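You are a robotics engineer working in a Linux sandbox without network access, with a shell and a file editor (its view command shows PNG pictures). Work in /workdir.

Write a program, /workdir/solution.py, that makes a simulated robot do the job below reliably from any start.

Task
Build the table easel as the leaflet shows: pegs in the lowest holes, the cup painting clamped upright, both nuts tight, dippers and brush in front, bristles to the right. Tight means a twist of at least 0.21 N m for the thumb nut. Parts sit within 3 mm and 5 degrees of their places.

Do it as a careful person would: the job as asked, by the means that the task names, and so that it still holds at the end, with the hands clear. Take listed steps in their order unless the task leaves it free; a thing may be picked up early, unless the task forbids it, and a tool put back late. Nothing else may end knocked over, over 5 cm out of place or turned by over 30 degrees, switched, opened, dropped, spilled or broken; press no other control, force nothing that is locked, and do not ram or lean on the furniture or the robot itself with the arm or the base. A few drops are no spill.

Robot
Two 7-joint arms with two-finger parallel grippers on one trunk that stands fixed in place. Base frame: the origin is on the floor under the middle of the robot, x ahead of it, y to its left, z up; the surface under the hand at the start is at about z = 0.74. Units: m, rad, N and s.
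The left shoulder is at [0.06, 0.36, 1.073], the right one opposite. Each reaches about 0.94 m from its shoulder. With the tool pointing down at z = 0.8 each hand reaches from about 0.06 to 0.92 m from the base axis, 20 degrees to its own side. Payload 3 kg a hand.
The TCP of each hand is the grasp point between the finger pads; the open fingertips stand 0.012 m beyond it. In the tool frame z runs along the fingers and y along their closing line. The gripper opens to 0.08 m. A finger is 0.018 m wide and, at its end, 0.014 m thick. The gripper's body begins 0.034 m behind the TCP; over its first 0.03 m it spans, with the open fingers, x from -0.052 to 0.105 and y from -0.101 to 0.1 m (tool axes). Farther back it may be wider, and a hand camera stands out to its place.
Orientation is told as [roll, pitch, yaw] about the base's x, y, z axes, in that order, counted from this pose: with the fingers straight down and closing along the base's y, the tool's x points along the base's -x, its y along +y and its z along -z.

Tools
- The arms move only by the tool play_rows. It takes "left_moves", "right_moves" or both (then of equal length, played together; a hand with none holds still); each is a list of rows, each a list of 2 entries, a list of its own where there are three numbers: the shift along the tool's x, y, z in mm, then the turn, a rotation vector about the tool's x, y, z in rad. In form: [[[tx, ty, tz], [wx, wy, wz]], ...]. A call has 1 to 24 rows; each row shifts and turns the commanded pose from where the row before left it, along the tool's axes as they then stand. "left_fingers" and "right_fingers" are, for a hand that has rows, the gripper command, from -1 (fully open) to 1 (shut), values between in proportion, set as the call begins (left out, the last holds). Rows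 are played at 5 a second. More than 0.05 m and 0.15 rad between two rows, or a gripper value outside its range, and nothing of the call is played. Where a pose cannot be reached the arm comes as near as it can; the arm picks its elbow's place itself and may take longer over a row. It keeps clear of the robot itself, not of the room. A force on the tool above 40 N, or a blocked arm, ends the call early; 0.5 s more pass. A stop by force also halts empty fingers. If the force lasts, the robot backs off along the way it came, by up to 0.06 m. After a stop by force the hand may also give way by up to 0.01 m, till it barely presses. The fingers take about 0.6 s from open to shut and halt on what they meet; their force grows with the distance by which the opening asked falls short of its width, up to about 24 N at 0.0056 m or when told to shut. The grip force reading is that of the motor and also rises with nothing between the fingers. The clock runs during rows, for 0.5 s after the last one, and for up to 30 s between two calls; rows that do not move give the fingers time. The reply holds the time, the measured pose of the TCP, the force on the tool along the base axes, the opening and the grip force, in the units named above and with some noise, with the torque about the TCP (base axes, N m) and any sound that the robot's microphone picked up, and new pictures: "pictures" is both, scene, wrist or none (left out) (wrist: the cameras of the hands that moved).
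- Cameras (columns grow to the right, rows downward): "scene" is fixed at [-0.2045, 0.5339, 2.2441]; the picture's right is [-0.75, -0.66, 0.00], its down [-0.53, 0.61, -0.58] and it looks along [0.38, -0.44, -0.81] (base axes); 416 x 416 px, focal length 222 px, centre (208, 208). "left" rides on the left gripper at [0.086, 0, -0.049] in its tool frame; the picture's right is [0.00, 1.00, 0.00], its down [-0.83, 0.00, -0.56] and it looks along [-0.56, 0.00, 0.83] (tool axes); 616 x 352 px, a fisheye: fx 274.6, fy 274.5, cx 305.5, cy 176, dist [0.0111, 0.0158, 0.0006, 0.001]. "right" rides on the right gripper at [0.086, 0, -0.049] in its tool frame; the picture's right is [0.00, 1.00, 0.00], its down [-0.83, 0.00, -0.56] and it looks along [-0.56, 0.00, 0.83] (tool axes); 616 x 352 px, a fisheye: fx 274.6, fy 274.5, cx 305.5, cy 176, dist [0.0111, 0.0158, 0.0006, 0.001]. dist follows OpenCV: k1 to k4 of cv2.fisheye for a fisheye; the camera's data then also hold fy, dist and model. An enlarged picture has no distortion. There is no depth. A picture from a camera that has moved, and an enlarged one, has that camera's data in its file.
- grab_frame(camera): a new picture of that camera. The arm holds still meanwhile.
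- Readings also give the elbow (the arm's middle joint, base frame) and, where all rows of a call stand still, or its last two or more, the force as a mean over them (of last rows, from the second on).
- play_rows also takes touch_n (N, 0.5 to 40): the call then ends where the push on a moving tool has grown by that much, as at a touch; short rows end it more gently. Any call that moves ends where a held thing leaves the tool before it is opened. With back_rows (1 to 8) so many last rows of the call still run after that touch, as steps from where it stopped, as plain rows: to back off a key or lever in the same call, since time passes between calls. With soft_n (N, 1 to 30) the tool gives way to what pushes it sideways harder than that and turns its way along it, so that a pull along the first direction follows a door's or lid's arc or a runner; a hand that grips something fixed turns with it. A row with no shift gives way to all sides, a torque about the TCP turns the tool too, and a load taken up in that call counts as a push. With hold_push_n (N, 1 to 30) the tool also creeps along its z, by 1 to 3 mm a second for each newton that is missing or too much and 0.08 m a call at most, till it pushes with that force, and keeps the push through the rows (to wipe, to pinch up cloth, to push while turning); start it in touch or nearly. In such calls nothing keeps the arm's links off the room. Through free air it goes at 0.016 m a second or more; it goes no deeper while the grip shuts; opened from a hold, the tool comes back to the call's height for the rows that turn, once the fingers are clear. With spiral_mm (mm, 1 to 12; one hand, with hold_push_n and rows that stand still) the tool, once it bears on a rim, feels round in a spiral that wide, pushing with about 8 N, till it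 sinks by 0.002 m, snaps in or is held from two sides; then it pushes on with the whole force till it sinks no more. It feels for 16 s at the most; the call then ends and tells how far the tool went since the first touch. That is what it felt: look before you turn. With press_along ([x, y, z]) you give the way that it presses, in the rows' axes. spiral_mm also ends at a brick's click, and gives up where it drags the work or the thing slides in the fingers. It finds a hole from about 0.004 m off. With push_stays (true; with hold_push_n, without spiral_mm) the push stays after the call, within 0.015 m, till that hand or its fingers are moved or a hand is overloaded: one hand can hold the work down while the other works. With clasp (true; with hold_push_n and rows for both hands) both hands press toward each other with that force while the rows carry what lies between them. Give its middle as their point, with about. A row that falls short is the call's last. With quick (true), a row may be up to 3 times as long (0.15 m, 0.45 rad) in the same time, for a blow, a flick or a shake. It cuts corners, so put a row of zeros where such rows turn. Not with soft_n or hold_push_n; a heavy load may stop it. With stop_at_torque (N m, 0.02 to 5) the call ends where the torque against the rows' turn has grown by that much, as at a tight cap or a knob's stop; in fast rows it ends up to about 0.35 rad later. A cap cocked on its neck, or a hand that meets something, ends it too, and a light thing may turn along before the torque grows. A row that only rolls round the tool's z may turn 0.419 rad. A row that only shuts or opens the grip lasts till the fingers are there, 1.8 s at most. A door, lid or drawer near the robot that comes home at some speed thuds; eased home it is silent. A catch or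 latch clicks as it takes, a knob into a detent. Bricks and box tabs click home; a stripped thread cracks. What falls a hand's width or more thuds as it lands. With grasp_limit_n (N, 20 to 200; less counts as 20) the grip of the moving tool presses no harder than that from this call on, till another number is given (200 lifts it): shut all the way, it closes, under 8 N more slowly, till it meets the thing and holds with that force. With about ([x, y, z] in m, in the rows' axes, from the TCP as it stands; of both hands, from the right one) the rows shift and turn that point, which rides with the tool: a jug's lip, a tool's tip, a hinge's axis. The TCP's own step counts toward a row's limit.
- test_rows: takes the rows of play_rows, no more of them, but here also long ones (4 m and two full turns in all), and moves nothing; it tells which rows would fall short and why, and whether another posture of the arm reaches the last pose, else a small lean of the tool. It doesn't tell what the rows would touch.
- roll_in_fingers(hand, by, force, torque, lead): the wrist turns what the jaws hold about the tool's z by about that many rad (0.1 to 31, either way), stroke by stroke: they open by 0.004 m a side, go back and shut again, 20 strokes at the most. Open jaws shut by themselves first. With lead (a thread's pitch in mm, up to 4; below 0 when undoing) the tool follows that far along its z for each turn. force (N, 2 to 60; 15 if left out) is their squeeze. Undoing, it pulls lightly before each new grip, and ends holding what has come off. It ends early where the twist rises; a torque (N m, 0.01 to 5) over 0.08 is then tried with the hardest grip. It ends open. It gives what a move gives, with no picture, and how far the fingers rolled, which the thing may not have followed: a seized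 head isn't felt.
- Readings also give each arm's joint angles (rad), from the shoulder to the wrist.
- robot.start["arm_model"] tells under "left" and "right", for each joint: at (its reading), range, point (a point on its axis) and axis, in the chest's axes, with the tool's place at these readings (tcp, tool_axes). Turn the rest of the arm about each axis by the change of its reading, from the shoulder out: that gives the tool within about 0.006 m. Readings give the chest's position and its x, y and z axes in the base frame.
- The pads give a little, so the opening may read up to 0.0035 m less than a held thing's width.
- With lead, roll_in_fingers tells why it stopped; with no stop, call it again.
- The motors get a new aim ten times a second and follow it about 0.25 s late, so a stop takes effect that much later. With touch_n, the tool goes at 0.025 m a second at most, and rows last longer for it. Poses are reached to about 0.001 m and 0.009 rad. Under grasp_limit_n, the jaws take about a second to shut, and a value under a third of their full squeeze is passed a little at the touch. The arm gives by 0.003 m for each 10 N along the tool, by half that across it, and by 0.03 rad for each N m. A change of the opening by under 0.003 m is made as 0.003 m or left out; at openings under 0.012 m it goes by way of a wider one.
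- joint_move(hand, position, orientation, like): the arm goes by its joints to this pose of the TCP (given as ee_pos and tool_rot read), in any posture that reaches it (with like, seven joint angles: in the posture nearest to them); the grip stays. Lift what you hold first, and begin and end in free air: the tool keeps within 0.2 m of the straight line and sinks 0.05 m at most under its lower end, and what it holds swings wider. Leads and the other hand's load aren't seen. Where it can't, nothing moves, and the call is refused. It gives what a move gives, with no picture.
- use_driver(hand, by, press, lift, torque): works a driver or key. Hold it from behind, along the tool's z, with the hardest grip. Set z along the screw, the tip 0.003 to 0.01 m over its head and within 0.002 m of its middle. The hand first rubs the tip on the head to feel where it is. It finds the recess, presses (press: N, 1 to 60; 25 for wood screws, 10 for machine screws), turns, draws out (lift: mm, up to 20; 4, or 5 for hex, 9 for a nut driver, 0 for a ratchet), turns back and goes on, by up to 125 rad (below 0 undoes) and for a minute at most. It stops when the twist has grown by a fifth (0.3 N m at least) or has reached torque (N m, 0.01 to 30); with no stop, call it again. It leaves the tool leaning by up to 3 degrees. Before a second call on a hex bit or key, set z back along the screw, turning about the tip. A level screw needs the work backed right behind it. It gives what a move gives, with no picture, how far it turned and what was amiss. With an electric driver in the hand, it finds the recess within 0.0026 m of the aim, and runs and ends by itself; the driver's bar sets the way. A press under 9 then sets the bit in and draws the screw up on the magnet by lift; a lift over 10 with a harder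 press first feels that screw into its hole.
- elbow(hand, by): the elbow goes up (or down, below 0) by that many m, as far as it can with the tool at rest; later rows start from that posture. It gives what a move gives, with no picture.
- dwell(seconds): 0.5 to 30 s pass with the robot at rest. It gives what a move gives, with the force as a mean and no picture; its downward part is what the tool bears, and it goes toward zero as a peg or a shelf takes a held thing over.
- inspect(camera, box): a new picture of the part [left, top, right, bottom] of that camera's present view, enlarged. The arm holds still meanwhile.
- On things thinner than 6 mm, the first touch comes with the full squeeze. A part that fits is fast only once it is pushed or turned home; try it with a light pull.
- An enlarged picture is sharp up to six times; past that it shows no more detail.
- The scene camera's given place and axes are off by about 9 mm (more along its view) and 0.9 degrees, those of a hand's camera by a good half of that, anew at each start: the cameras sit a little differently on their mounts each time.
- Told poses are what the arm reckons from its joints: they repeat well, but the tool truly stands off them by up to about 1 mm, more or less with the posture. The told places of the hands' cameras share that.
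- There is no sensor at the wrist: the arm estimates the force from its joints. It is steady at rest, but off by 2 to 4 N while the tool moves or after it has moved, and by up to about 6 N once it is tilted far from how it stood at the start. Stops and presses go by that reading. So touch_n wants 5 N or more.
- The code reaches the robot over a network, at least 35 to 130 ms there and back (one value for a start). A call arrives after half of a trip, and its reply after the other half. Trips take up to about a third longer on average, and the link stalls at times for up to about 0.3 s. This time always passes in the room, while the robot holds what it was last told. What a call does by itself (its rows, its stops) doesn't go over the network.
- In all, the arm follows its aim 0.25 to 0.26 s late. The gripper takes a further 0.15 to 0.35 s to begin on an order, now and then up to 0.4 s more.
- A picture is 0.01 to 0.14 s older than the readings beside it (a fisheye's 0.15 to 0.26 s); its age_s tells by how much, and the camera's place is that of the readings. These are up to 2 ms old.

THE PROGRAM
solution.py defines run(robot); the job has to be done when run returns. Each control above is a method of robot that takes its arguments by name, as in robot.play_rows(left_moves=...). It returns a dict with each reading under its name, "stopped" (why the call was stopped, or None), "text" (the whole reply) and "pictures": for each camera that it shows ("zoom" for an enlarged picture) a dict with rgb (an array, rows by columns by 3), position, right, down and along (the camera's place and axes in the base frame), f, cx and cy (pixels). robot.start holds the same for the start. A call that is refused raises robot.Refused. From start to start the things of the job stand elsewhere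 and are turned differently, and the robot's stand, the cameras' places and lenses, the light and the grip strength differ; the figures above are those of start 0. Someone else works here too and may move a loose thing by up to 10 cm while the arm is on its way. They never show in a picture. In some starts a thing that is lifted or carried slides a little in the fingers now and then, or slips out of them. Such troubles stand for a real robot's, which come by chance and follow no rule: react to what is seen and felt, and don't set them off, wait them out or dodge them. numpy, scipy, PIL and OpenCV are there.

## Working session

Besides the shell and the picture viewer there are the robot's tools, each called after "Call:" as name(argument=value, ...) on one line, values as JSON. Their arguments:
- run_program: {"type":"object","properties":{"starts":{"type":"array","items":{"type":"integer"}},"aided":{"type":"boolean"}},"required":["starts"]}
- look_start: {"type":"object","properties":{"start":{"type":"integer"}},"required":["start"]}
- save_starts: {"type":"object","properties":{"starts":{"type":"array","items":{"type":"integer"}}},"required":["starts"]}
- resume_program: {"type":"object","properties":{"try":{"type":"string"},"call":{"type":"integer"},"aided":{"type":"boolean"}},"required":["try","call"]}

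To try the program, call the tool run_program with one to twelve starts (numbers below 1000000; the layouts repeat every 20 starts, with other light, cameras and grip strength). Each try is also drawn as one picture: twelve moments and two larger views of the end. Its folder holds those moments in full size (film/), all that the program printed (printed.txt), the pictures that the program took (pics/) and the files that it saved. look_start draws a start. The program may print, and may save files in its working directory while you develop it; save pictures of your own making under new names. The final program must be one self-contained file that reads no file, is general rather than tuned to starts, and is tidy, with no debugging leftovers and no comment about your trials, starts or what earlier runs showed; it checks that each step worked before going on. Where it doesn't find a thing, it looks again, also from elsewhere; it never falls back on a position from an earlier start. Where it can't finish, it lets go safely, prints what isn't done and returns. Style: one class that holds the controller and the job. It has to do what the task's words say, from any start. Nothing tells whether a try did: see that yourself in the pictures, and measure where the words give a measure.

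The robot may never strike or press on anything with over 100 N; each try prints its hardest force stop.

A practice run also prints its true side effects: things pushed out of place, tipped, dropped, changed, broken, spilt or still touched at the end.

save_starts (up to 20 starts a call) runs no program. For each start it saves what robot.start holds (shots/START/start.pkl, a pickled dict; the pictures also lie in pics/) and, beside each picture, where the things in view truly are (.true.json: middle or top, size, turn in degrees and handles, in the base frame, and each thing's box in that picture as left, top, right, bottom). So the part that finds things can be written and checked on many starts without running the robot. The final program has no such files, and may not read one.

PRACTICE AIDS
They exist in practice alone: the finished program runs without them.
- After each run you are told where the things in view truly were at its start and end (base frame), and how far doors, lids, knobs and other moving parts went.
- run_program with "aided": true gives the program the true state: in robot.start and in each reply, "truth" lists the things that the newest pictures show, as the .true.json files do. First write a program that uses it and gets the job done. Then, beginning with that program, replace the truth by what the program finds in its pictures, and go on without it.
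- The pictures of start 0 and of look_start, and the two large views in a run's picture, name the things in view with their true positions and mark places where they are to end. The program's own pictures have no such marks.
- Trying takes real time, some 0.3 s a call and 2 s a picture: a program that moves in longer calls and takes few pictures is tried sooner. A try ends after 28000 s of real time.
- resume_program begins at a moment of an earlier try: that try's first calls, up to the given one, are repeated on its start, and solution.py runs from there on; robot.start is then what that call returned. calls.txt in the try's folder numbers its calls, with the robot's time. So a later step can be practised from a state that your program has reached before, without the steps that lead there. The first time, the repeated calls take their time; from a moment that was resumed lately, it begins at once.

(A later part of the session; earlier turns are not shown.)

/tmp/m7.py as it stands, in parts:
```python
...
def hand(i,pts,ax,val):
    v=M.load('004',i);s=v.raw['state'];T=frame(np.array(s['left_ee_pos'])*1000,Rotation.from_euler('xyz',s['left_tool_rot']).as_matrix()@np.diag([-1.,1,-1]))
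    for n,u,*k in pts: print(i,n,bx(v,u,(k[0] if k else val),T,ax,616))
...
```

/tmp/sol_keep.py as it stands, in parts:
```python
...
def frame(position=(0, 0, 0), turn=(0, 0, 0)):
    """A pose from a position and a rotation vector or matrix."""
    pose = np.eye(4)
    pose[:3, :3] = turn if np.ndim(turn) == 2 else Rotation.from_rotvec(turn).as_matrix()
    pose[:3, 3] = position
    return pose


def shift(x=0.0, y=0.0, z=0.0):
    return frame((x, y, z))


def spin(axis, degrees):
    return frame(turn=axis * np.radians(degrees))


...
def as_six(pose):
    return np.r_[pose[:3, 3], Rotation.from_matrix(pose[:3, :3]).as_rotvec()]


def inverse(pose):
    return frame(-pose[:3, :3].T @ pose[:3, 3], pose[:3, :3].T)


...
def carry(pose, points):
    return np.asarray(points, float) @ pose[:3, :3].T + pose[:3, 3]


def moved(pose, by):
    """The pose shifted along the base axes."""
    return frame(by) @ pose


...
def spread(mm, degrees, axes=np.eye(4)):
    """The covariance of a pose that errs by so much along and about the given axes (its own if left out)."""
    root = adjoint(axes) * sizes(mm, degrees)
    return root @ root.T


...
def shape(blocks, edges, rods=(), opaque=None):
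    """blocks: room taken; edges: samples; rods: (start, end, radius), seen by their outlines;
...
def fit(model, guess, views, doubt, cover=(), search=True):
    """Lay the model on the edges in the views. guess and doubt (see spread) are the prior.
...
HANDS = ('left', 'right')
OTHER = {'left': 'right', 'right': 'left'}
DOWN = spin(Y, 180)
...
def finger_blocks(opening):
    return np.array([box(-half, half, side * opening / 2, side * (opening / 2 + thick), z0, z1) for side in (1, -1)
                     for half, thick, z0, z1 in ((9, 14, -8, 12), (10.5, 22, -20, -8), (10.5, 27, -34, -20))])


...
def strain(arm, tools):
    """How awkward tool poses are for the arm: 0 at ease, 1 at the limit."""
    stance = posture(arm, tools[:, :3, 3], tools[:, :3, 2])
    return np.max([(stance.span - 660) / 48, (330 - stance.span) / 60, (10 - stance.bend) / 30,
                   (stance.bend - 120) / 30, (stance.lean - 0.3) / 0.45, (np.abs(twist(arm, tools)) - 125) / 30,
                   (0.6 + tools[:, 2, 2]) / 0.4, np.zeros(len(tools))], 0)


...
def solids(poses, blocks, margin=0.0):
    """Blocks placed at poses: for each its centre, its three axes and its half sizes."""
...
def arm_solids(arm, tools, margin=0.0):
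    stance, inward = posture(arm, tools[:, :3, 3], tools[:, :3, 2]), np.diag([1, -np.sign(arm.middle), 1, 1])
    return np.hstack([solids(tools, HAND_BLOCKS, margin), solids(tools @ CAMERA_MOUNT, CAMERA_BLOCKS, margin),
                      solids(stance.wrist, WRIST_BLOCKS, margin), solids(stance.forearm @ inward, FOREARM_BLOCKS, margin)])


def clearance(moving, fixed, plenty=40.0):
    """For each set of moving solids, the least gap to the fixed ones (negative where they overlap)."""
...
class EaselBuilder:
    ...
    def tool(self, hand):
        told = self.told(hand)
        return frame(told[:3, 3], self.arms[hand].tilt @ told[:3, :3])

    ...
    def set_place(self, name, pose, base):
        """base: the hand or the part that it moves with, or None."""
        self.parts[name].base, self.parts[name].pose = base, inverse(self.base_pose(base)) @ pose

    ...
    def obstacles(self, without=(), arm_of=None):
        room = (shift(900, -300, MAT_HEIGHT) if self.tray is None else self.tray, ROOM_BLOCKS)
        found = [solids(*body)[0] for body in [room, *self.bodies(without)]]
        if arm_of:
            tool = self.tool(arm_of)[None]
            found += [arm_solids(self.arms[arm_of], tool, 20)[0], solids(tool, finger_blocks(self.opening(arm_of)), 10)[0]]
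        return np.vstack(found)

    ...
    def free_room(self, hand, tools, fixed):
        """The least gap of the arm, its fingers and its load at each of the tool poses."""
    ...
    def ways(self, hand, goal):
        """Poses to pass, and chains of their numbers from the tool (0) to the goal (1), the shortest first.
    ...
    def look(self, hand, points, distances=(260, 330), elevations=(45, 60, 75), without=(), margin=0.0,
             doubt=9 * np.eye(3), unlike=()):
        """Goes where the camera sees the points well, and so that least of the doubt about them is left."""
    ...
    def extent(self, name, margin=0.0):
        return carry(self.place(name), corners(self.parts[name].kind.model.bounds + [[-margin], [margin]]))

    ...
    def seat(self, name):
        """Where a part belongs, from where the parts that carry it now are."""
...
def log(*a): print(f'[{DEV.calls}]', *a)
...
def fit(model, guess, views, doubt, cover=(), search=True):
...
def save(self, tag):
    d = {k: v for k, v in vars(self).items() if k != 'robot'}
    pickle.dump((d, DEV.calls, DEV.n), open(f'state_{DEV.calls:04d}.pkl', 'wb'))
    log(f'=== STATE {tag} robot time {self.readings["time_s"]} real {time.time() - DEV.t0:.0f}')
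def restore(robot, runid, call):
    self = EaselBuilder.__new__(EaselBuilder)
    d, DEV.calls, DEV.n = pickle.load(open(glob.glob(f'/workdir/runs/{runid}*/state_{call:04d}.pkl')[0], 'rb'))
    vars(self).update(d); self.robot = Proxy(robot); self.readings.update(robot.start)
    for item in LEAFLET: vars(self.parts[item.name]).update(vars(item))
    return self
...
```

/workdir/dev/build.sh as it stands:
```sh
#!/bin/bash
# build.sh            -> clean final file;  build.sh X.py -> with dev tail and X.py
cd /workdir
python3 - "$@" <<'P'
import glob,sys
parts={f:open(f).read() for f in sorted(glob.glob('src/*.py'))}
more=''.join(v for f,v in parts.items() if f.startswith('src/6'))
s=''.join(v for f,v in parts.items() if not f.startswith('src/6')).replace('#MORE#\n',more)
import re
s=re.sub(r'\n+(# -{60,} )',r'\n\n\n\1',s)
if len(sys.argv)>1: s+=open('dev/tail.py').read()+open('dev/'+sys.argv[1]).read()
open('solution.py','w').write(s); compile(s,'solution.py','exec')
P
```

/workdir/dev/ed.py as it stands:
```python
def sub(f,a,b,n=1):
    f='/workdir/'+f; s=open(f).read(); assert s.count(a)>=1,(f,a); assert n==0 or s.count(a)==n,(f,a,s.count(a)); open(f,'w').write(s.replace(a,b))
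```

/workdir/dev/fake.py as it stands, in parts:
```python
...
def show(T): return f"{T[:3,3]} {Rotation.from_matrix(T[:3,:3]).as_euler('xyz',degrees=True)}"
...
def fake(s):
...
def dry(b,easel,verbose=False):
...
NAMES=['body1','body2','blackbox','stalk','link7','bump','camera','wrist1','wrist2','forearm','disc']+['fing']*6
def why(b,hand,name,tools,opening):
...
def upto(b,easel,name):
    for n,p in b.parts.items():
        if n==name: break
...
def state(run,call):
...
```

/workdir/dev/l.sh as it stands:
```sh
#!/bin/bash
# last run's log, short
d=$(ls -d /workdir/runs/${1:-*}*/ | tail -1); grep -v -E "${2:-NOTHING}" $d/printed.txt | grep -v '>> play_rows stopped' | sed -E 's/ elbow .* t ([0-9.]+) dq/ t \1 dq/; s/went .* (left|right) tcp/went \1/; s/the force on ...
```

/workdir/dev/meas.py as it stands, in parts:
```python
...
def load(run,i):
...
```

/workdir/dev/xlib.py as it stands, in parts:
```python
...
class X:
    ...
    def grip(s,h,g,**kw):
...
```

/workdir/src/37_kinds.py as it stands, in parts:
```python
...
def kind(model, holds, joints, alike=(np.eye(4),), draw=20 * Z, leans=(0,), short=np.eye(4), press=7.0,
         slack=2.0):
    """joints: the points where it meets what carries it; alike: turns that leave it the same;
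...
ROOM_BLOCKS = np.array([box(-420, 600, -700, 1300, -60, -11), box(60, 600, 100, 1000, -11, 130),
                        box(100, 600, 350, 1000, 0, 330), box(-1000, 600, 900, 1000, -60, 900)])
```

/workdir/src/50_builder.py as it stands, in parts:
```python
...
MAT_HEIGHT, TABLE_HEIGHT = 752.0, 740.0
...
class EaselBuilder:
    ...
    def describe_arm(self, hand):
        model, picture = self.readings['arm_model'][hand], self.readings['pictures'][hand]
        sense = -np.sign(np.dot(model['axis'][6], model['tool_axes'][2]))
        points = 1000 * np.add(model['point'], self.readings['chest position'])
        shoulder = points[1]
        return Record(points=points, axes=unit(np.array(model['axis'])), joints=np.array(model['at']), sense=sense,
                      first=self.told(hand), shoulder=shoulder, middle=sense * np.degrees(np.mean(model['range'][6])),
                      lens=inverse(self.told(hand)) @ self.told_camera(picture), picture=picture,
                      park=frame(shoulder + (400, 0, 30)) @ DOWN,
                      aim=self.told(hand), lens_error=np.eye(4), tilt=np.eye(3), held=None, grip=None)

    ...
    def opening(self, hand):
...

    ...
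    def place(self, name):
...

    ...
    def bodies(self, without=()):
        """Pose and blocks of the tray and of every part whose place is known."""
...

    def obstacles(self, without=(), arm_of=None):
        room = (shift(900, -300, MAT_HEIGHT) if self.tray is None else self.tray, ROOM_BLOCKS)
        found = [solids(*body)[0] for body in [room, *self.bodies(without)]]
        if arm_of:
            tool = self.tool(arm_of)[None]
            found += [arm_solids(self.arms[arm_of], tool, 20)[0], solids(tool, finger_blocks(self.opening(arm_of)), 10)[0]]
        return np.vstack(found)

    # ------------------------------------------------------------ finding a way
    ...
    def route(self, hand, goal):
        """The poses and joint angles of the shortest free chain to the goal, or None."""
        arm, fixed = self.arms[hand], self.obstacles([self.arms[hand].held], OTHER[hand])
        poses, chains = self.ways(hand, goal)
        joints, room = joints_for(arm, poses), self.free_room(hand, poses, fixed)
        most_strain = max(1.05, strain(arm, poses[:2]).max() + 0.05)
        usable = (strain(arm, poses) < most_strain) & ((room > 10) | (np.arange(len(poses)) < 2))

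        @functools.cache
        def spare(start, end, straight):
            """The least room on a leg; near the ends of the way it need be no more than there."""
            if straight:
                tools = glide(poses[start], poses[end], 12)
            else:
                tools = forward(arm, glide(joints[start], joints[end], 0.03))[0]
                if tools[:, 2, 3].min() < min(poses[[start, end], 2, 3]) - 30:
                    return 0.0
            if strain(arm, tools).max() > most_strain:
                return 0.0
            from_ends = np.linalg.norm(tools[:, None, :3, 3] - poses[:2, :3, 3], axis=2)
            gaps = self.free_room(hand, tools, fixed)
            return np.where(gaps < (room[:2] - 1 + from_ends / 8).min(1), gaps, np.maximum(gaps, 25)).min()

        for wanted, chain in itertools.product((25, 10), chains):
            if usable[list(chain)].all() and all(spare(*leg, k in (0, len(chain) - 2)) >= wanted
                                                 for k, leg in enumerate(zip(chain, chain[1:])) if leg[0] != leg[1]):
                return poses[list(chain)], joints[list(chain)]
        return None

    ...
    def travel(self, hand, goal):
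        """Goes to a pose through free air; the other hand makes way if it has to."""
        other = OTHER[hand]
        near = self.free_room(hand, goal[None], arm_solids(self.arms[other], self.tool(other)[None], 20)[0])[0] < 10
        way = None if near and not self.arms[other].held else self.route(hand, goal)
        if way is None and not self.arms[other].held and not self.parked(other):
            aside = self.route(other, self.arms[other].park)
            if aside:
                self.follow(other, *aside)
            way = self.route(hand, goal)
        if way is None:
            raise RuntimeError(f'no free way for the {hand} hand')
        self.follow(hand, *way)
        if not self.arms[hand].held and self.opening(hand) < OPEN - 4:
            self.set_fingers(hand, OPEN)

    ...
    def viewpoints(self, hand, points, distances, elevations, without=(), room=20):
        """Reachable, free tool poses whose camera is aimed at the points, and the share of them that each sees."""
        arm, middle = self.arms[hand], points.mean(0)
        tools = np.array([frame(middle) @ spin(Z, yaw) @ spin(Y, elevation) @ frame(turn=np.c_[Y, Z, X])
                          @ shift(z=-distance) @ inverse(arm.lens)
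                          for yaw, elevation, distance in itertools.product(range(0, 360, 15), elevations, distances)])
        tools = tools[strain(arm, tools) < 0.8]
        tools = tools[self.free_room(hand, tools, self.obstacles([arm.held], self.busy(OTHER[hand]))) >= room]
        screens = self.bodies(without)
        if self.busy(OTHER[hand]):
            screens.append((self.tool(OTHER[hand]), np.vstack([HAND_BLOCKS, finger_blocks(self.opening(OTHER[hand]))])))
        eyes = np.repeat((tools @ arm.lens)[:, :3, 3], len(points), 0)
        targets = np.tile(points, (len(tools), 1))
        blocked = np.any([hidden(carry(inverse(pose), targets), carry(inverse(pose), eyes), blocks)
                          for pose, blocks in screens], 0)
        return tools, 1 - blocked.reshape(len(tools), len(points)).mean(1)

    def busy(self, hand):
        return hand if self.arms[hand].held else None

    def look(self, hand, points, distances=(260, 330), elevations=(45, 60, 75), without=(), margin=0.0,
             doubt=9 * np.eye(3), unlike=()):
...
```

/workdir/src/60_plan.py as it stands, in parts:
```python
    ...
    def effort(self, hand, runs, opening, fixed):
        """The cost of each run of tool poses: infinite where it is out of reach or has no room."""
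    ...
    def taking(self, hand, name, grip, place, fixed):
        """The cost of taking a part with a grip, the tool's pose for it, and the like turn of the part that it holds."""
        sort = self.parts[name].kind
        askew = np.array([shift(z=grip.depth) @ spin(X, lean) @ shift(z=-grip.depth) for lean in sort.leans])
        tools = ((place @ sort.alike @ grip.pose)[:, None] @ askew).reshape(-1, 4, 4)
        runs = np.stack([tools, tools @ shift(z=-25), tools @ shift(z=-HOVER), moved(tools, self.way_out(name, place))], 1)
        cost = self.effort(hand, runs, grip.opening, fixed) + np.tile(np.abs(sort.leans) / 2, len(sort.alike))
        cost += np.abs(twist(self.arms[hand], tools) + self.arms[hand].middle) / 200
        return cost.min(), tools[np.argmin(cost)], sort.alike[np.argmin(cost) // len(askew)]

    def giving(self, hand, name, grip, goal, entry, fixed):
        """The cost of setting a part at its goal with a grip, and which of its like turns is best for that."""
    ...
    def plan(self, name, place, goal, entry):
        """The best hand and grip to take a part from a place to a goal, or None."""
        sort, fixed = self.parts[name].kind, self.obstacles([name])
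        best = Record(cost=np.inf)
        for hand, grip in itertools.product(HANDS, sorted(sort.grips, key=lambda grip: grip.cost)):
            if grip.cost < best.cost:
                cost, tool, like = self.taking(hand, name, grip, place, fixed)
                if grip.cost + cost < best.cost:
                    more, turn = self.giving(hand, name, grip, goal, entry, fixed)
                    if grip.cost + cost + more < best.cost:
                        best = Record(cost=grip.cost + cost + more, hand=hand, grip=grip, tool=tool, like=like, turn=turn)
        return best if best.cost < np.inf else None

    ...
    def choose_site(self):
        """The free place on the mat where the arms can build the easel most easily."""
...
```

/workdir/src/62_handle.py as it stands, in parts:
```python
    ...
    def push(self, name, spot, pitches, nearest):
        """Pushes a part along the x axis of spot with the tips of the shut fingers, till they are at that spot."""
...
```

View /tmp/a.png

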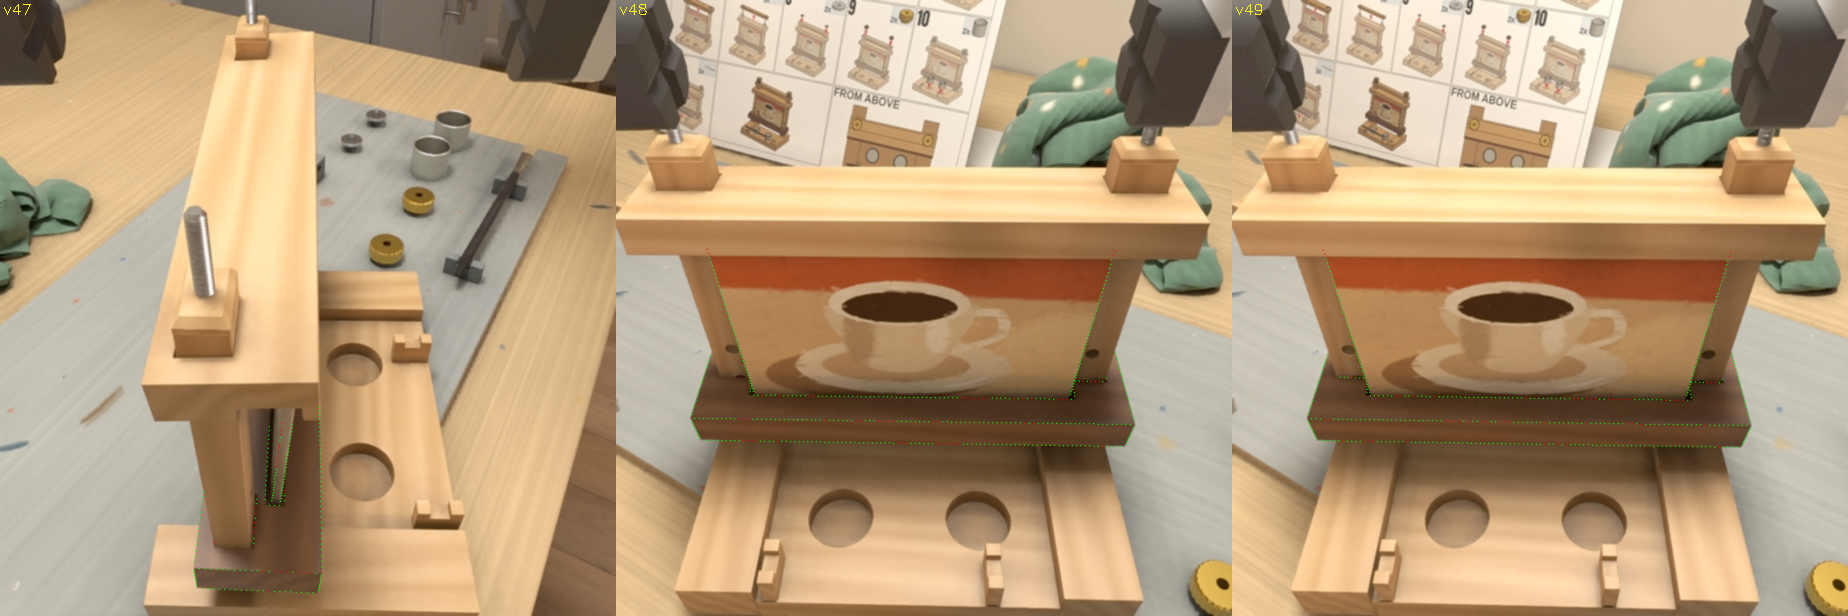

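```bash
cd /workdir; cat > /tmp/t.py <<'E'
exec(open('/workdir/dev/fake.py').read())
b=state('028',290)
b.set_place('clamp',b.seat('clamp'),'foot')
goals=[]
b.travel=lambda h,g:goals.append(g); b.snap=lambda *a:None
b.look('left',b.extent('clamp'),(300,360),(30,45),['clamp'],margin=35)
g=goals[0];print(show(g@DOWN),strain(b.arms['left'],g[None]),show(b.tool('left')@DOWN),strain(b.arms['left'],b.tool('left')[None]))
fixed=b.obstacles([None],'right')
poses,chains=b.ways('left',g)
print(np.c_[poses[:,:3,3],strain(b.arms['left'],poses),b.free_room('left',poses,fixed)][:60])
E
python3 /tmp/t.py
```

```text
[ 516.74  -94.95 1117.59] [ -0.05 -25.83  30.12] [0.29] [632.5 -27.3 924.9] [ -0.19 -50.49  29.36] [1.]
[[ 632.5   -27.3   924.9     1.     39.65]
 [ 516.74  -94.95 1117.59    0.29   -2.55]
 [ 632.5   -27.3   924.9     1.     39.65]
 [ 574.52   11.92  924.9     1.01   40.  ]
 [ 499.97   62.34  924.9     1.02   40.  ]
 [ 516.74  -94.95 1117.59    0.29   -2.55]
 [ 467.14  -45.56 1117.59    0.3    40.  ]
 [ 403.37   17.95 1117.59    0.3    40.  ]
 [ 459.9   360.    820.      0.24   40.  ]
 [ 632.5   -27.3   924.9     1.     39.65]
 [ 574.52   11.92  924.9     1.01   40.  ]
 [ 499.97   62.34  924.9     1.02   40.  ]
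 [ 516.74  -94.95 1117.59    0.29   -2.55]
 [ 467.14  -45.56 1117.59    0.3    40.  ]
 [ 403.37   17.95 1117.59    0.3    40.  ]
 [ 459.9   360.    870.      0.3    40.  ]
 [ 632.5   -27.3   924.9     1.     39.65]
 [ 574.52   11.92  924.9     1.01   40.  ]
 [ 499.97   62.34  924.9     1.02   40.  ]
 [ 516.74  -94.95 1117.59    0.29   -2.55]
 [ 467.14  -45.56 1117.59    0.3    40.  ]
 [ 403.37   17.95 1117.59    0.3    40.  ]
 [ 459.9   360.    920.      0.22   40.  ]
 [ 632.5   -27.3   970.      1.     39.09]
 [ 574.52   11.92  970.      1.01   40.  ]
 [ 499.97   62.34  970.      1.02   40.  ]
 [ 516.74  -94.95 1117.59    0.29   -2.55]
 [ 467.14  -45.56 1117.59    0.3    40.  ]
 [ 403.37   17.95 1117.59    0.3    40.  ]
 [ 459.9   360.    970.      0.02   40.  ]
 [ 632.5   -27.3  1020.      1.     38.99]
 [ 574.52   11.92 1020.      1.01   40.  ]
 [ 499.97   62.34 1020.      1.02   40.  ]
 [ 516.74  -94.95 1117.59    0.29   -2.55]
 [ 467.14  -45.56 1117.59    0.3    40.  ]
 [ 403.37   17.95 1117.59    0.3    40.  ]
 [ 459.9   360.   1020.      0.     40.  ]
 [ 632.5   -27.3  1070.      1.     23.11]
 [ 574.52   11.92 1070.      1.01   40.  ]
 [ 499.97   62.34 1070.      1.02   40.  ]
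 [ 516.74  -94.95 1117.59    0.29   -2.55]
 [ 467.14  -45.56 1117.59    0.3    40.  ]
 [ 403.37   17.95 1117.59    0.3    40.  ]
 [ 459.9   360.   1070.      0.     40.  ]
 [ 632.5   -27.3  1120.      1.     20.76]
 [ 574.52   11.92 1120.      1.01   40.  ]
 [ 499.97   62.34 1120.      1.02   40.  ]
 [ 516.74  -94.95 1120.      0.29   -2.55]
 [ 467.14  -45.56 1120.      0.3    40.  ]
 [ 403.37   17.95 1120.      0.3    40.  ]
 [ 459.9   360.   1120.      0.     40.  ]
 [ 632.5   -27.3  1170.      1.     20.76]
 [ 574.52   11.92 1170.      1.01   40.  ]
 [ 499.97   62.34 1170.      1.02   40.  ]
 [ 516.74  -94.95 1170.      0.29    7.73]
 [ 467.14  -45.56 1170.      0.3    40.  ]
 [ 403.37   17.95 1170.      0.3    40.  ]
 [ 459.9   360.   1170.      0.     40.  ]
 [ 632.5   -27.3  1220.      1.     27.3 ]
 [ 574.52   11.92 1220.      1.01   40.  ]]
```

```bash
cd /workdir; python3 - <<'E'
exec(open('/workdir/dev/ed.py').read())
sub('src/50_builder.py',"park=frame(shoulder + (400, 0, 30)) @ DOWN,","park=frame(shoulder * (1, 1.12, 1) + (350, 0, 50)) @ DOWN,")
sub('src/50_builder.py','''    def obstacles(self, without=(), arm_of=None):
        room = (shift(900, -300, MAT_HEIGHT) if self.tray is None else self.tray, ROOM_BLOCKS)
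        found = [solids(*body)[0] for body in [room, *self.bodies(without)]]
        if arm_of:
            tool = self.tool(arm_of)[None]
            found += [arm_solids(self.arms[arm_of], tool, 20)[0], solids(tool, finger_blocks(self.opening(arm_of)), 10)[0]]
        return np.vstack(found)
''','''    def obstacles(self, without=()):
        room = (shift(900, -300, MAT_HEIGHT) if self.tray is None else self.tray, ROOM_BLOCKS)
        return np.vstack([solids(*body)[0] for body in [room, *self.bodies(without)]])

    def arm_room(self, hand, tool=None, margin=20):
        """The room that an arm takes with its tool at a pose; if none is given, once it has made way."""
        arm = self.arms[hand]
        tools = (tool if tool is not None else self.tool(hand) if arm.held else arm.park)[None]
        return np.vstack([arm_solids(arm, tools, margin)[0], solids(tools, finger_blocks(self.opening(hand)), margin / 2)[0]])
''')
sub('src/50_builder.py',"arm, fixed = self.arms[hand], self.obstacles([self.arms[hand].held], OTHER[hand])",
"arm, other = self.arms[hand], OTHER[hand]\n        fixed = np.vstack([self.obstacles([arm.held]), self.arm_room(other, self.tool(other))])")
sub('src/50_builder.py',"near = self.free_room(hand, goal[None], arm_solids(self.arms[other], self.tool(other)[None], 20)[0])[0] < 10",
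"near = self.free_room(hand, goal[None], self.arm_room(other, self.tool(other)))[0] < 10")
sub('src/50_builder.py',"self.obstacles([arm.held], self.busy(OTHER[hand]))) >= room]","np.vstack([self.obstacles([arm.held]), self.arm_room(OTHER[hand])])) >= room]")
sub('src/50_builder.py',"if self.busy(OTHER[hand]):","if self.arms[OTHER[hand]].held:")
sub('src/50_builder.py','''    def busy(self, hand):
        return hand if self.arms[hand].held else None

''','')
sub('src/60_plan.py',"sort, fixed = self.parts[name].kind, self.obstacles([name])\n","sort = self.parts[name].kind\n        fixed = {hand: np.vstack([self.obstacles([name]), self.arm_room(OTHER[hand])]) for hand in HANDS}\n")
sub('src/60_plan.py',"self.taking(hand, name, grip, place, fixed)","self.taking(hand, name, grip, place, fixed[hand])")
sub('src/60_plan.py',"self.giving(hand, name, grip, goal, entry, fixed)","self.giving(hand, name, grip, goal, entry, fixed[hand])")
E
cat > /tmp/t.py <<'E'
exec(open('/workdir/dev/fake.py').read())
import sys
sites={}
for s in range(20):
    b=fake(s);t=time.time();site=b.choose_site();sites[s]=site
    d=dry(b,site);pl=d['clamp']
    print(s,show(inverse(b.tray)@site),'%.0fs'%(time.time()-t),' '.join(f'{n.split()[-1][:4]}:{p.hand[0]}{p.cost:.0f}' if p else f'{n}:NONE' for n,p in d.items()))
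    upto(b,site,'clamp');seat=b.seat('clamp');tool=seat@pl.grip.pose
    h=OTHER[pl.hand]
    b.set_place('clamp',seat,None)
    fixed=np.vstack([b.obstacles(['painting']),b.arm_room(pl.hand,tool,8)])
    out=[]
    for z in (85,60):
        spot=b.place('painting')@shift(-2,0,z)
        for pitch in (45,55,65,75):
            tools=np.array([spot@spin(Z,yaw)@spin(Y,-pitch)@DOWN@shift(9,0,-12) for yaw in (0,10,-10)])
            runs=np.stack([moved(tools,-k*spot[:3,0]) for k in (0,20)],1)
            out.append(b.effort(h,runs,0,fixed).min())
    print('    prop',h,np.array(out))
pickle.dump(sites,open('/workdir/dev/sites.pkl','wb'))
E
python3 /tmp/t.py
```

```text
0 [-215.  290.    0.] [ 0.  0. 30.] 15s foot:l0 upri:l10 upri:l2 peg:r10 peg:r8 ledg:l6 pain:r16 clam:l3 rail:l2 wash:r4 wash:r10 right nut:NONE left nut:NONE dipp:r2 dipp:r0 brus:l10
    prop right [inf inf inf inf inf inf inf inf]
1 [-215.  310.    0.] [ 0.  0. 30.] 19s foot:r1 upri:l9 upri:l2 peg:r9 peg:r8 ledg:l9 pain:r9 clam:l3 rail:l6 wash:r2 wash:r2 nut:r2 nut:r5 dipp:r0 dipp:r0 brus:r14
    prop right [inf inf inf inf inf inf inf inf]
2 [-215.  310.    0.] [ 0.  0. 15.] 14s foot:r4 upri:l8 upri:l2 peg:r11 peg:r8 ledg:r22 pain:r13 clam:l7 rail:l6 wash:r0 wash:r1 nut:r0 nut:r3 dipp:r2 dipp:r0 brus:r14
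    prop right [inf inf inf inf inf inf inf inf]
3 [-215.  290.    0.] [ 0.  0. 30.] 20s foot:r1 upri:l10 upri:l2 peg:r10 peg:r8 ledg:l8 pain:r13 clam:l4 rail:l4 wash:r2 wash:r2 nut:r3 nut:r4 dipp:r0 dipp:r2 brus:r13
    prop right [inf inf inf inf inf inf inf inf]
4 [-215.  290.    0.] [ 0.  0. 30.] 18s foot:l0 upri:l10 upri:l2 peg:r10 peg:r8 ledg:l6 pain:r10 clam:l3 rail:l2 wash:r2 wash:r2 nut:r2 nut:r6 dipp:r2 dipp:r2 brus:l12
    prop right [inf inf inf inf inf inf inf inf]
5 [-215.  310.    0.] [ 0.  0. 15.] 15s foot:l1 upri:l9 upri:l1 peg:r10 peg:r8 ledg:l11 pain:r17 clam:l3 rail:l3 wash:r2 wash:r11 nut:r6 left nut:NONE dipp:r0 dipp:r2 brus:l10
    prop right [inf inf inf inf inf inf inf inf]
6 [-215.  310.    0.] [ 0.  0. 30.] 17s foot:r2 upri:l10 upri:l2 peg:r10 peg:r8 ledg:l7 pain:r8 clam:l2 rail:l4 wash:r1 wash:r1 nut:r0 nut:r1 dipp:r2 dipp:r0 brus:r15
    prop right [inf inf inf inf inf inf inf inf]
7 [-215.  290.    0.] [ 0.  0. 30.] 16s foot:r0 upri:l10 upri:l2 peg:r10 peg:r8 ledg:l8 pain:r13 clam:l4 rail:l3 wash:r2 wash:r2 nut:r3 nut:r3 dipp:r1 dipp:r0 brus:r13
    prop right [inf inf inf inf inf inf inf inf]
8 [-215.  330.    0.] [0. 0. 0.] 10s foot:l1 upri:l6 upri:l1 peg:r9 peg:r8 ledg:l6 pain:r15 clam:l3 rail:l2 wash:r0 wash:r10 nut:r0 left nut:NONE dipp:r0 dipp:r0 brus:r12
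    prop right [inf inf inf inf inf inf inf inf]
9 [-215.  290.    0.] [ 0.  0. 30.] 9s foot:l1 upri:l10 upri:l2 peg:r10 left peg:NONE ledg:l6 pain:r15 clam:l3 rail:l2 wash:r4 wash:r10 nut:l8 left nut:NONE dipp:r1 dipp:r0 brus:l10
    prop right [inf inf inf inf inf inf inf inf]
10 [-215.  290.    0.] [ 0.  0. 30.] 8s foot:r0 upri:l10 upri:l2 peg:r11 peg:r8 ledg:l6 pain:r8 clam:l3 rail:l6 wash:r1 wash:r2 nut:r1 nut:r4 dipp:r2 dipp:r0 brus:l11
    prop right [inf inf inf inf inf inf inf inf]
11 [-215.  290.    0.] [ 0.  0. 30.] 16s foot:r5 upri:l10 upri:l2 peg:r10 peg:r8 ledg:l16 pain:r13 clam:l3 rail:l2 wash:r2 wash:r2 nut:r4 nut:r6 dipp:r1 dipp:r0 brus:r13
    prop right [inf inf inf inf inf inf inf inf]
12 [-215.  310.    0.] [ 0.  0. 15.] 14s foot:l1 upri:l7 upri:l1 peg:r10 peg:r8 ledg:l13 pain:r14 clam:l2 rail:l5 wash:r1 wash:r12 nut:r5 left nut:NONE dipp:r2 dipp:r0 brus:l10
    prop right [inf inf inf inf inf inf inf inf]
13 [-215.  290.    0.] [ 0.  0. 30.] 13s foot:l6 upri:l10 upri:l2 peg:r10 peg:r8 ledge:NONE pain:r11 clam:l3 rail:l2 wash:r2 wash:r2 nut:r2 nut:r3 dipp:r0 dipp:r2 brus:r14
    prop right [inf inf inf inf inf inf inf inf]
14 [-215.  290.    0.] [ 0.  0. 30.] 10s foot:l1 upri:l10 upri:l2 peg:r10 peg:r8 ledg:l6 pain:r20 clam:l1 rail:l9 wash:r5 wash:r9 right nut:NONE left nut:NONE dipp:r0 dipp:r0 brus:l11
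    prop right [inf inf inf inf inf inf inf inf]
15 [-215.  330.    0.] [0. 0. 0.] 11s foot:l1 upri:l6 upri:l1 peg:r9 peg:r8 ledg:l6 pain:r12 clam:l2 rail:l3 wash:r0 wash:r8 nut:r0 left nut:NONE dipp:r0 dipp:r0 brus:l12
    prop right [inf inf inf inf inf inf inf inf]
16 [-215.  370.    0.] [ 0.  0. 30.] 25s foot:r0 upri:l9 upri:l2 peg:r10 peg:r8 ledg:l8 pain:r6 clam:l4 rail:l7 wash:r1 wash:r1 nut:r0 nut:r2 dipp:r0 dipp:r0 brus:r16
    prop right [inf inf inf inf inf inf inf inf]
17 [-215.  310.    0.] [ 0.  0. 30.] 15s foot:r0 upri:l10 upri:l2 peg:r9 peg:r8 ledg:l8 pain:r13 clam:l3 rail:l3 wash:r2 wash:r2 nut:r3 nut:r3 dipp:r2 dipp:r0 brus:r14
    prop right [inf inf inf inf inf inf inf inf]
18 [-215.  290.    0.] [ 0.  0. 30.] 12s foot:r0 upri:l10 upri:l2 peg:r11 peg:r8 ledg:l6 pain:r7 clam:l1 rail:l2 wash:r1 wash:r2 nut:r0 nut:r3 dipp:r2 dipp:r0 brus:l10
    prop right [inf inf inf inf inf inf inf inf]
19 [-215.  290.    0.] [ 0.  0. 30.] 7s foot:r1 upri:l10 upri:l2 peg:r10 peg:r8 ledg:l6 pain:r11 clam:l3 rail:l5 wash:r2 wash:r3 nut:r3 left nut:NONE dipp:r2 dipp:r0 brus:l13
    prop right [inf inf inf inf inf inf inf inf]
```

```bash
cd /workdir; cat > /tmp/t.py <<'E'
exec(open('/workdir/dev/fake.py').read())
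sites=pickle.load(open('/workdir/dev/sites.pkl','rb'))
for s in (3,8):
    b=fake(s);site=sites[s]
    d=dry(b,site);pl=d['clamp']
    upto(b,site,'clamp');seat=b.seat('clamp');tool=seat@pl.grip.pose
    h=OTHER[pl.hand]
    b.set_place('clamp',seat,None)
    oth=b.arm_room(pl.hand,tool,0)
    print(s,show(tool@DOWN))
    for z in (85,60):
        spot=b.place('painting')@shift(-2,0,z)
        for pitch in (45,55,65,75):
            tools=np.array([spot@spin(Z,yaw)@spin(Y,-pitch)@DOWN@shift(9,0,-12) for yaw in (0,)])
            mv=arm_solids(b.arms[h],tools)
            prs=sorted((round(float(clearance(mv[:,i:i+1],oth[j:j+1])[0])),NAMES[i],NAMES[j]) for i in range(mv.shape[1]) for j in range(len(oth)))
            print(z,pitch,why(b,h,'painting',tools,0),prs[:3])
E
python3 /tmp/t.py
```

```text
3 [711.54   0.44 949.  ] [  0.  -0. -61.]
85 45 strain 0.87 [(9.2, 'blackbox', 'clamp')] [(-27, 'link7', 'body1'), (-23, 'bump', 'body1'), (-22, 'link7', 'body2')]
85 55 strain 1.36 [] [(-16, 'link7', 'body1'), (-12, 'blackbox', 'fing'), (-12, 'blackbox', 'fing')]
85 65 strain 1.82 [] [(-10, 'blackbox', 'fing'), (-7, 'blackbox', 'fing'), (-2, 'blackbox', 'fing')]
85 75 strain 2.23 [] [(1, 'blackbox', 'fing'), (2, 'blackbox', 'fing'), (12, 'blackbox', 'fing')]
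60 45 strain 0.94 [(-3.4, 'blackbox', 'clamp')] [(-22, 'link7', 'body1'), (-12, 'blackbox', 'fing'), (-11, 'blackbox', 'fing')]
60 55 strain 1.43 [(8.8, 'blackbox', 'clamp')] [(-11, 'blackbox', 'fing'), (-3, 'blackbox', 'fing'), (2, 'link7', 'body1')]
60 65 strain 1.88 [] [(-2, 'blackbox', 'fing'), (12, 'blackbox', 'fing'), (20, 'body2', 'fing')]
60 75 strain 2.28 [] [(9, 'blackbox', 'fing'), (26, 'blackbox', 'fing'), (31, 'body2', 'fing')]
8 [700.5  61.  949. ] [  0.  -0. -90.]
85 45 strain 0.40 [(9.2, 'blackbox', 'clamp')] [(-27, 'link7', 'body1'), (-25, 'wrist1', 'disc'), (-23, 'bump', 'body1')]
85 55 strain 0.77 [] [(-16, 'link7', 'body1'), (-12, 'blackbox', 'fing'), (-12, 'blackbox', 'fing')]
85 65 strain 1.37 [] [(-10, 'blackbox', 'fing'), (-7, 'blackbox', 'fing'), (-2, 'blackbox', 'fing')]
85 75 strain 1.96 [] [(1, 'blackbox', 'fing'), (2, 'blackbox', 'fing'), (12, 'blackbox', 'fing')]
60 45 strain 0.40 [(-3.4, 'blackbox', 'clamp')] [(-22, 'link7', 'body1'), (-12, 'blackbox', 'fing'), (-11, 'blackbox', 'fing')]
60 55 strain 0.85 [(8.8, 'blackbox', 'clamp')] [(-11, 'blackbox', 'fing'), (-3, 'blackbox', 'fing'), (2, 'link7', 'body1')]
60 65 strain 1.42 [] [(-2, 'blackbox', 'fing'), (12, 'blackbox', 'fing'), (20, 'body2', 'fing')]
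60 75 strain 2.00 [] [(9, 'blackbox', 'fing'), (26, 'blackbox', 'fing'), (31, 'body2', 'fing')]
```

```bash
cd /workdir; cat > dev/x.py <<'E'
def run(robot):
    b=restore(robot,'028',290)
    for h in HANDS: b.arms[h].park=frame(b.arms[h].shoulder * (1, 1.12, 1) + (350, 0, 50)) @ DOWN
    b.set_place('clamp',b.seat('clamp'),'foot')
    up = frame(b.place('painting')[:3, 3], b.seat('clamp')[:3, :3])
    def side():
        pts=carry(up,[(0,90,z) for z in (10,60,120)]+[(-20,120,0),(30,120,0)])
        v=b.look('left',pts,(220,260),(10,20,30),['painting','ledge'],margin=25,doubt=np.linalg.inv(np.eye(3)*4-3.9*np.outer(up[:3,0],up[:3,0])))
        for n,d in (('painting',spread((1.5,1.5,1),(.3,2.5,.3))),('ledge',spread(1.5,(.3,2,.3))),('left upright',spread(1.5,1)),('clamp',spread(1.5,(.3,2,.3)))):
            f=fit(b.parts[n].kind.model,b.place(n),[v],d,b.bodies([n])); log(n,as_six(inverse(b.place('foot'))@f.pose)*[1,1,1,57.3,57.3,57.3])
    side()
    for d in (2,4):
        b.push('painting',up@shift(-2+d,0,85),(50,),'left'); side()
    save(b,'x')
E
dev/build.sh x.py
```

```text
(no output)
```

Call:
resume_program(try="028_start3", call=290)

```text
start 3: the program ran to its end; ended at 608 s after 29 calls; force stops 0; side effects: none; picture: runs/029_start3/film.png
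truly, at the start (base frame, m): easel foot middle [0.693, -0.003, 0.771], turned 88.0 degrees; easel upright middle [0.889, 0.367, 0.877], turned -91.0 degrees; ledge peg middle [0.808, -0.192, 0.768], turned -91.0 degrees; thick washer middle [0.806, -0.322, 0.763], turned -91.0 degrees; small steel dipper middle [0.721, -0.321, 0.767], turned -91.0 degrees; easel upright middle [0.887, 0.267, 0.877], turned -91.0 degrees; ledge peg middle [0.807, -0.252, 0.768], turned -91.0 degrees; thick washer middle [0.806, -0.382, 0.763], turned -91.0 degrees; small steel dipper middle [0.721, -0.381, 0.767], turned -91.0 degrees; dark easel ledge middle [0.599, 0.353, 0.76], turned -87.0 degrees; small cup painting middle [0.891, -0.293, 0.817], turned -91.0 degrees; easel clamp bar middle [0.745, 0.331, 0.761], turned 85.0 degrees; easel head rail middle [0.821, 0.303, 0.758], turned -91.0 degrees; black study brush middle [0.642, -0.28, 0.768], turned -91.0 degrees; thumb nut middle [0.706, -0.18, 0.76], turned 99.0 degrees; thumb nut middle [0.708, -0.258, 0.76], turned -137.0 degrees
truly, at the end (base frame, m): easel foot middle [0.681, 0.0, 0.771], turned -61.0 degrees; easel upright middle [0.663, 0.104, 0.877], turned 119.0 degrees; thick washer middle [0.806, -0.322, 0.763], turned -91.0 degrees; small steel dipper middle [0.721, -0.321, 0.767], turned -91.0 degrees; easel upright middle [0.759, -0.072, 0.877], turned -61.0 degrees; thick washer middle [0.806, -0.382, 0.763], turned -91.0 degrees; small steel dipper middle [0.721, -0.381, 0.767], turned -91.0 degrees; dark easel ledge middle [0.702, 0.01, 0.818], turned -61.0 degrees; small cup painting middle [0.697, 0.008, 0.876], turned -61.0 degrees; easel clamp bar middle [0.704, 0.012, 0.944], turned -61.0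 degrees; easel head rail middle [0.821, 0.303, 0.758], turned -91.0 degrees; black study brush middle [0.642, -0.28, 0.768], turned -91.0 degrees; thumb nut middle [0.706, -0.18, 0.76], turned 99.0 degrees; thumb nut middle [0.708, -0.258, 0.76], turned -137.0 degrees; easel work board middle [0.77, 0.008, 0.76], turned -91.0 degrees
.66] F [ 2.  -2.   1.6] w 0.0
[301]    slide left {'touch_n': 12} by [17.26 10.04 -0.53] left [-0.54  0.74 -0.03] F [ 1.5 -2.7  1.1] w 0.0
[302]    play left {} to [633.83 -26.97 924.9 ] err [ 0.17 -0.33  0.6 ] [ 5.9  -6.51  0.66] F [ 2.1 -2.3  0.8] w 0.0
[305]    went [(576, 12, 970), (602, 177, 970)] left tcp [602. 177. 952.] tw 0 lean 0.32 elbow [ 181.  320. 1374.] side -14 q [ 0.33  0.14 -0.02  2.31  0.74  0.45 -1.37] t 579.2 dq 0.07
[306]    fingers left 80.0 80.0 0.1 F [-1.  -1.4  0.2]
[307]    fit v51 PAINTING score 0.65 n 116 change [ 0.91  0.84 -0.   -0.02 -0.55 -0.29]
[307] painting [18.12  0.43 57.6  -0.13 -0.91 -0.09]
[307]    fit v51 LEDGE score 0.72 n 333 change [ 1.71 -1.54 -0.66 -0.02 -0.59 -0.05]
[307] ledge [24.54 -2.13 54.1  -0.09 -2.69 -0.16]
[307]    fit v51 UPRIGHT score 0.73 n 179 change [ 0.85  0.65 -0.4  -0.12  0.31 -0.63]
[307] left upright [ 35.24 100.64   4.55  -0.18  -0.14  -0.47]
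[307]    fit v51 CLAMP score 0.87 n 204 change [ 1.28 -1.53  0.01  0.03  3.24 -0.18]
[307] clamp [ 26.09  -1.28 182.17  -0.09   2.87   0.02]
[310]    went [(601, 177, 970), (577, 13, 970)] left tcp [635. -26. 925.] tw 113 lean 0.75 elbow [ 203.  166. 1294.] side -28 q [ 1.07  0.59 -0.39  1.8  -1.    0.76  2.02] t 589.0 dq 0.22
[311]    fingers left 0 0.0 17.2 F [ 1.1 -2.5  1.8]
[312]    play left {} to [665.94  -9.14 896.3 ] err [-0.04 -0.26  0.5 ] [ 2.03 -1.53 -2.55] F [ 1.  -1.7  1.8] w 0.0
[313]    slide left {'touch_n': 12} by [17.5  10.01 -0.31] left [ 0.2   0.61 -0.11] F [-1.1 -1.3  0.1] w 0.0
[314]    play left {} to [635.58 -26.   924.92] err [-0.38 -1.    0.88] [ 2.03 -1.53 -2.55] F [ 2.  -0.9  1.4] w 0.0
[317]    went [(577, 12, 970), (602, 177, 970)] left tcp [601. 177. 952.] tw -0 lean 0.33 elbow [ 181.  321. 1374.] side -13 q [ 0.31  0.14  0.01  2.31  0.74  0.46 -1.37] t 606.6 dq 0.05
[318]    fingers left 80.0 79.5 0.1 F [ 1.3 -0.5  0.6]
[319]    fit v52 PAINTING score 0.62 n 114 change [ 0.98  0.03  0.    0.02  0.61 -0.31]
[319] painting [18.18 -0.37 57.6  -0.09  0.24 -0.11]
[319]    fit v52 LEDGE score 0.68 n 355 change [ 1.99 -1.52 -0.36 -0.02 -0.36 -0.01]
[319] ledge [24.81 -2.11 54.41 -0.09 -2.47 -0.13]
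[319]    fit v52 UPRIGHT score 0.72 n 183 change [ 0.99  0.56  0.51 -0.08  0.41 -0.71]
[319] left upright [ 35.38 100.55   5.46  -0.14  -0.03  -0.56]
[319]    fit v52 CLAMP score 0.86 n 208 change [ 1.71 -1.5   0.36  0.03  3.36 -0.18]
[319] clamp [ 26.52  -1.24 182.52  -0.08   2.99   0.02]
[319] === STATE x robot time 608.2 real 178
```

```bash
cd /workdir; dev/l.sh 029 'NOTHING' 200 | head -14; python3 dev/v.py 029 'range(50,53)' 3 616
```

```text
[293]    went left [601. 176. 952.] tw 0 lean 0.32 t 552.1 dq 0.04
[294]    fingers left 80.0 79.5 0.0 F [0.4 0.2 1.7]
[295]    fit v50 PAINTING score 0.87 n 84 change [ 1.92  0.7   0.   -0.01 -2.77 -0.12]
[295] painting [19.12  0.3  57.61 -0.12 -3.13  0.08]
[295]    fit v50 LEDGE score 0.74 n 322 change [ 2.18 -1.42 -0.51 -0.04 -0.9   0.1 ]
[295] ledge [25.01 -2.01 54.26 -0.12 -3.   -0.01]
[295]    fit v50 UPRIGHT score 0.72 n 180 change [ 0.96  0.58 -0.29 -0.13  0.32 -0.71]
[295] left upright [ 35.35 100.58   4.67  -0.18  -0.12  -0.55]
[295]    fit v50 CLAMP score 0.86 n 204 change [ 1.4  -1.6  -0.52  0.01  3.22 -0.2 ]
[295] clamp [ 26.21  -1.34 181.64  -0.1    2.86  -0.  ]
[298]    went left [633. -27. 925.] tw 113 lean 0.75 t 561.8 dq 0.24
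[299]    fingers left 0 0.0 18.3 F [ 1.2 -1.   1.7]
[300]    play left {} to [664.2  -10.11 896.29] err [ 0.2  -0.29  0.71] [ 5.9  -6.51  0.66] F [ 2.  -2.   1.6] w 0.0
[301]    slide left {'touch_n': 12} by [17.26 10.04 -0.53] left [-0.54  0.74 -0.03] F [ 1.5 -2.7  1.1] w 0.0
```

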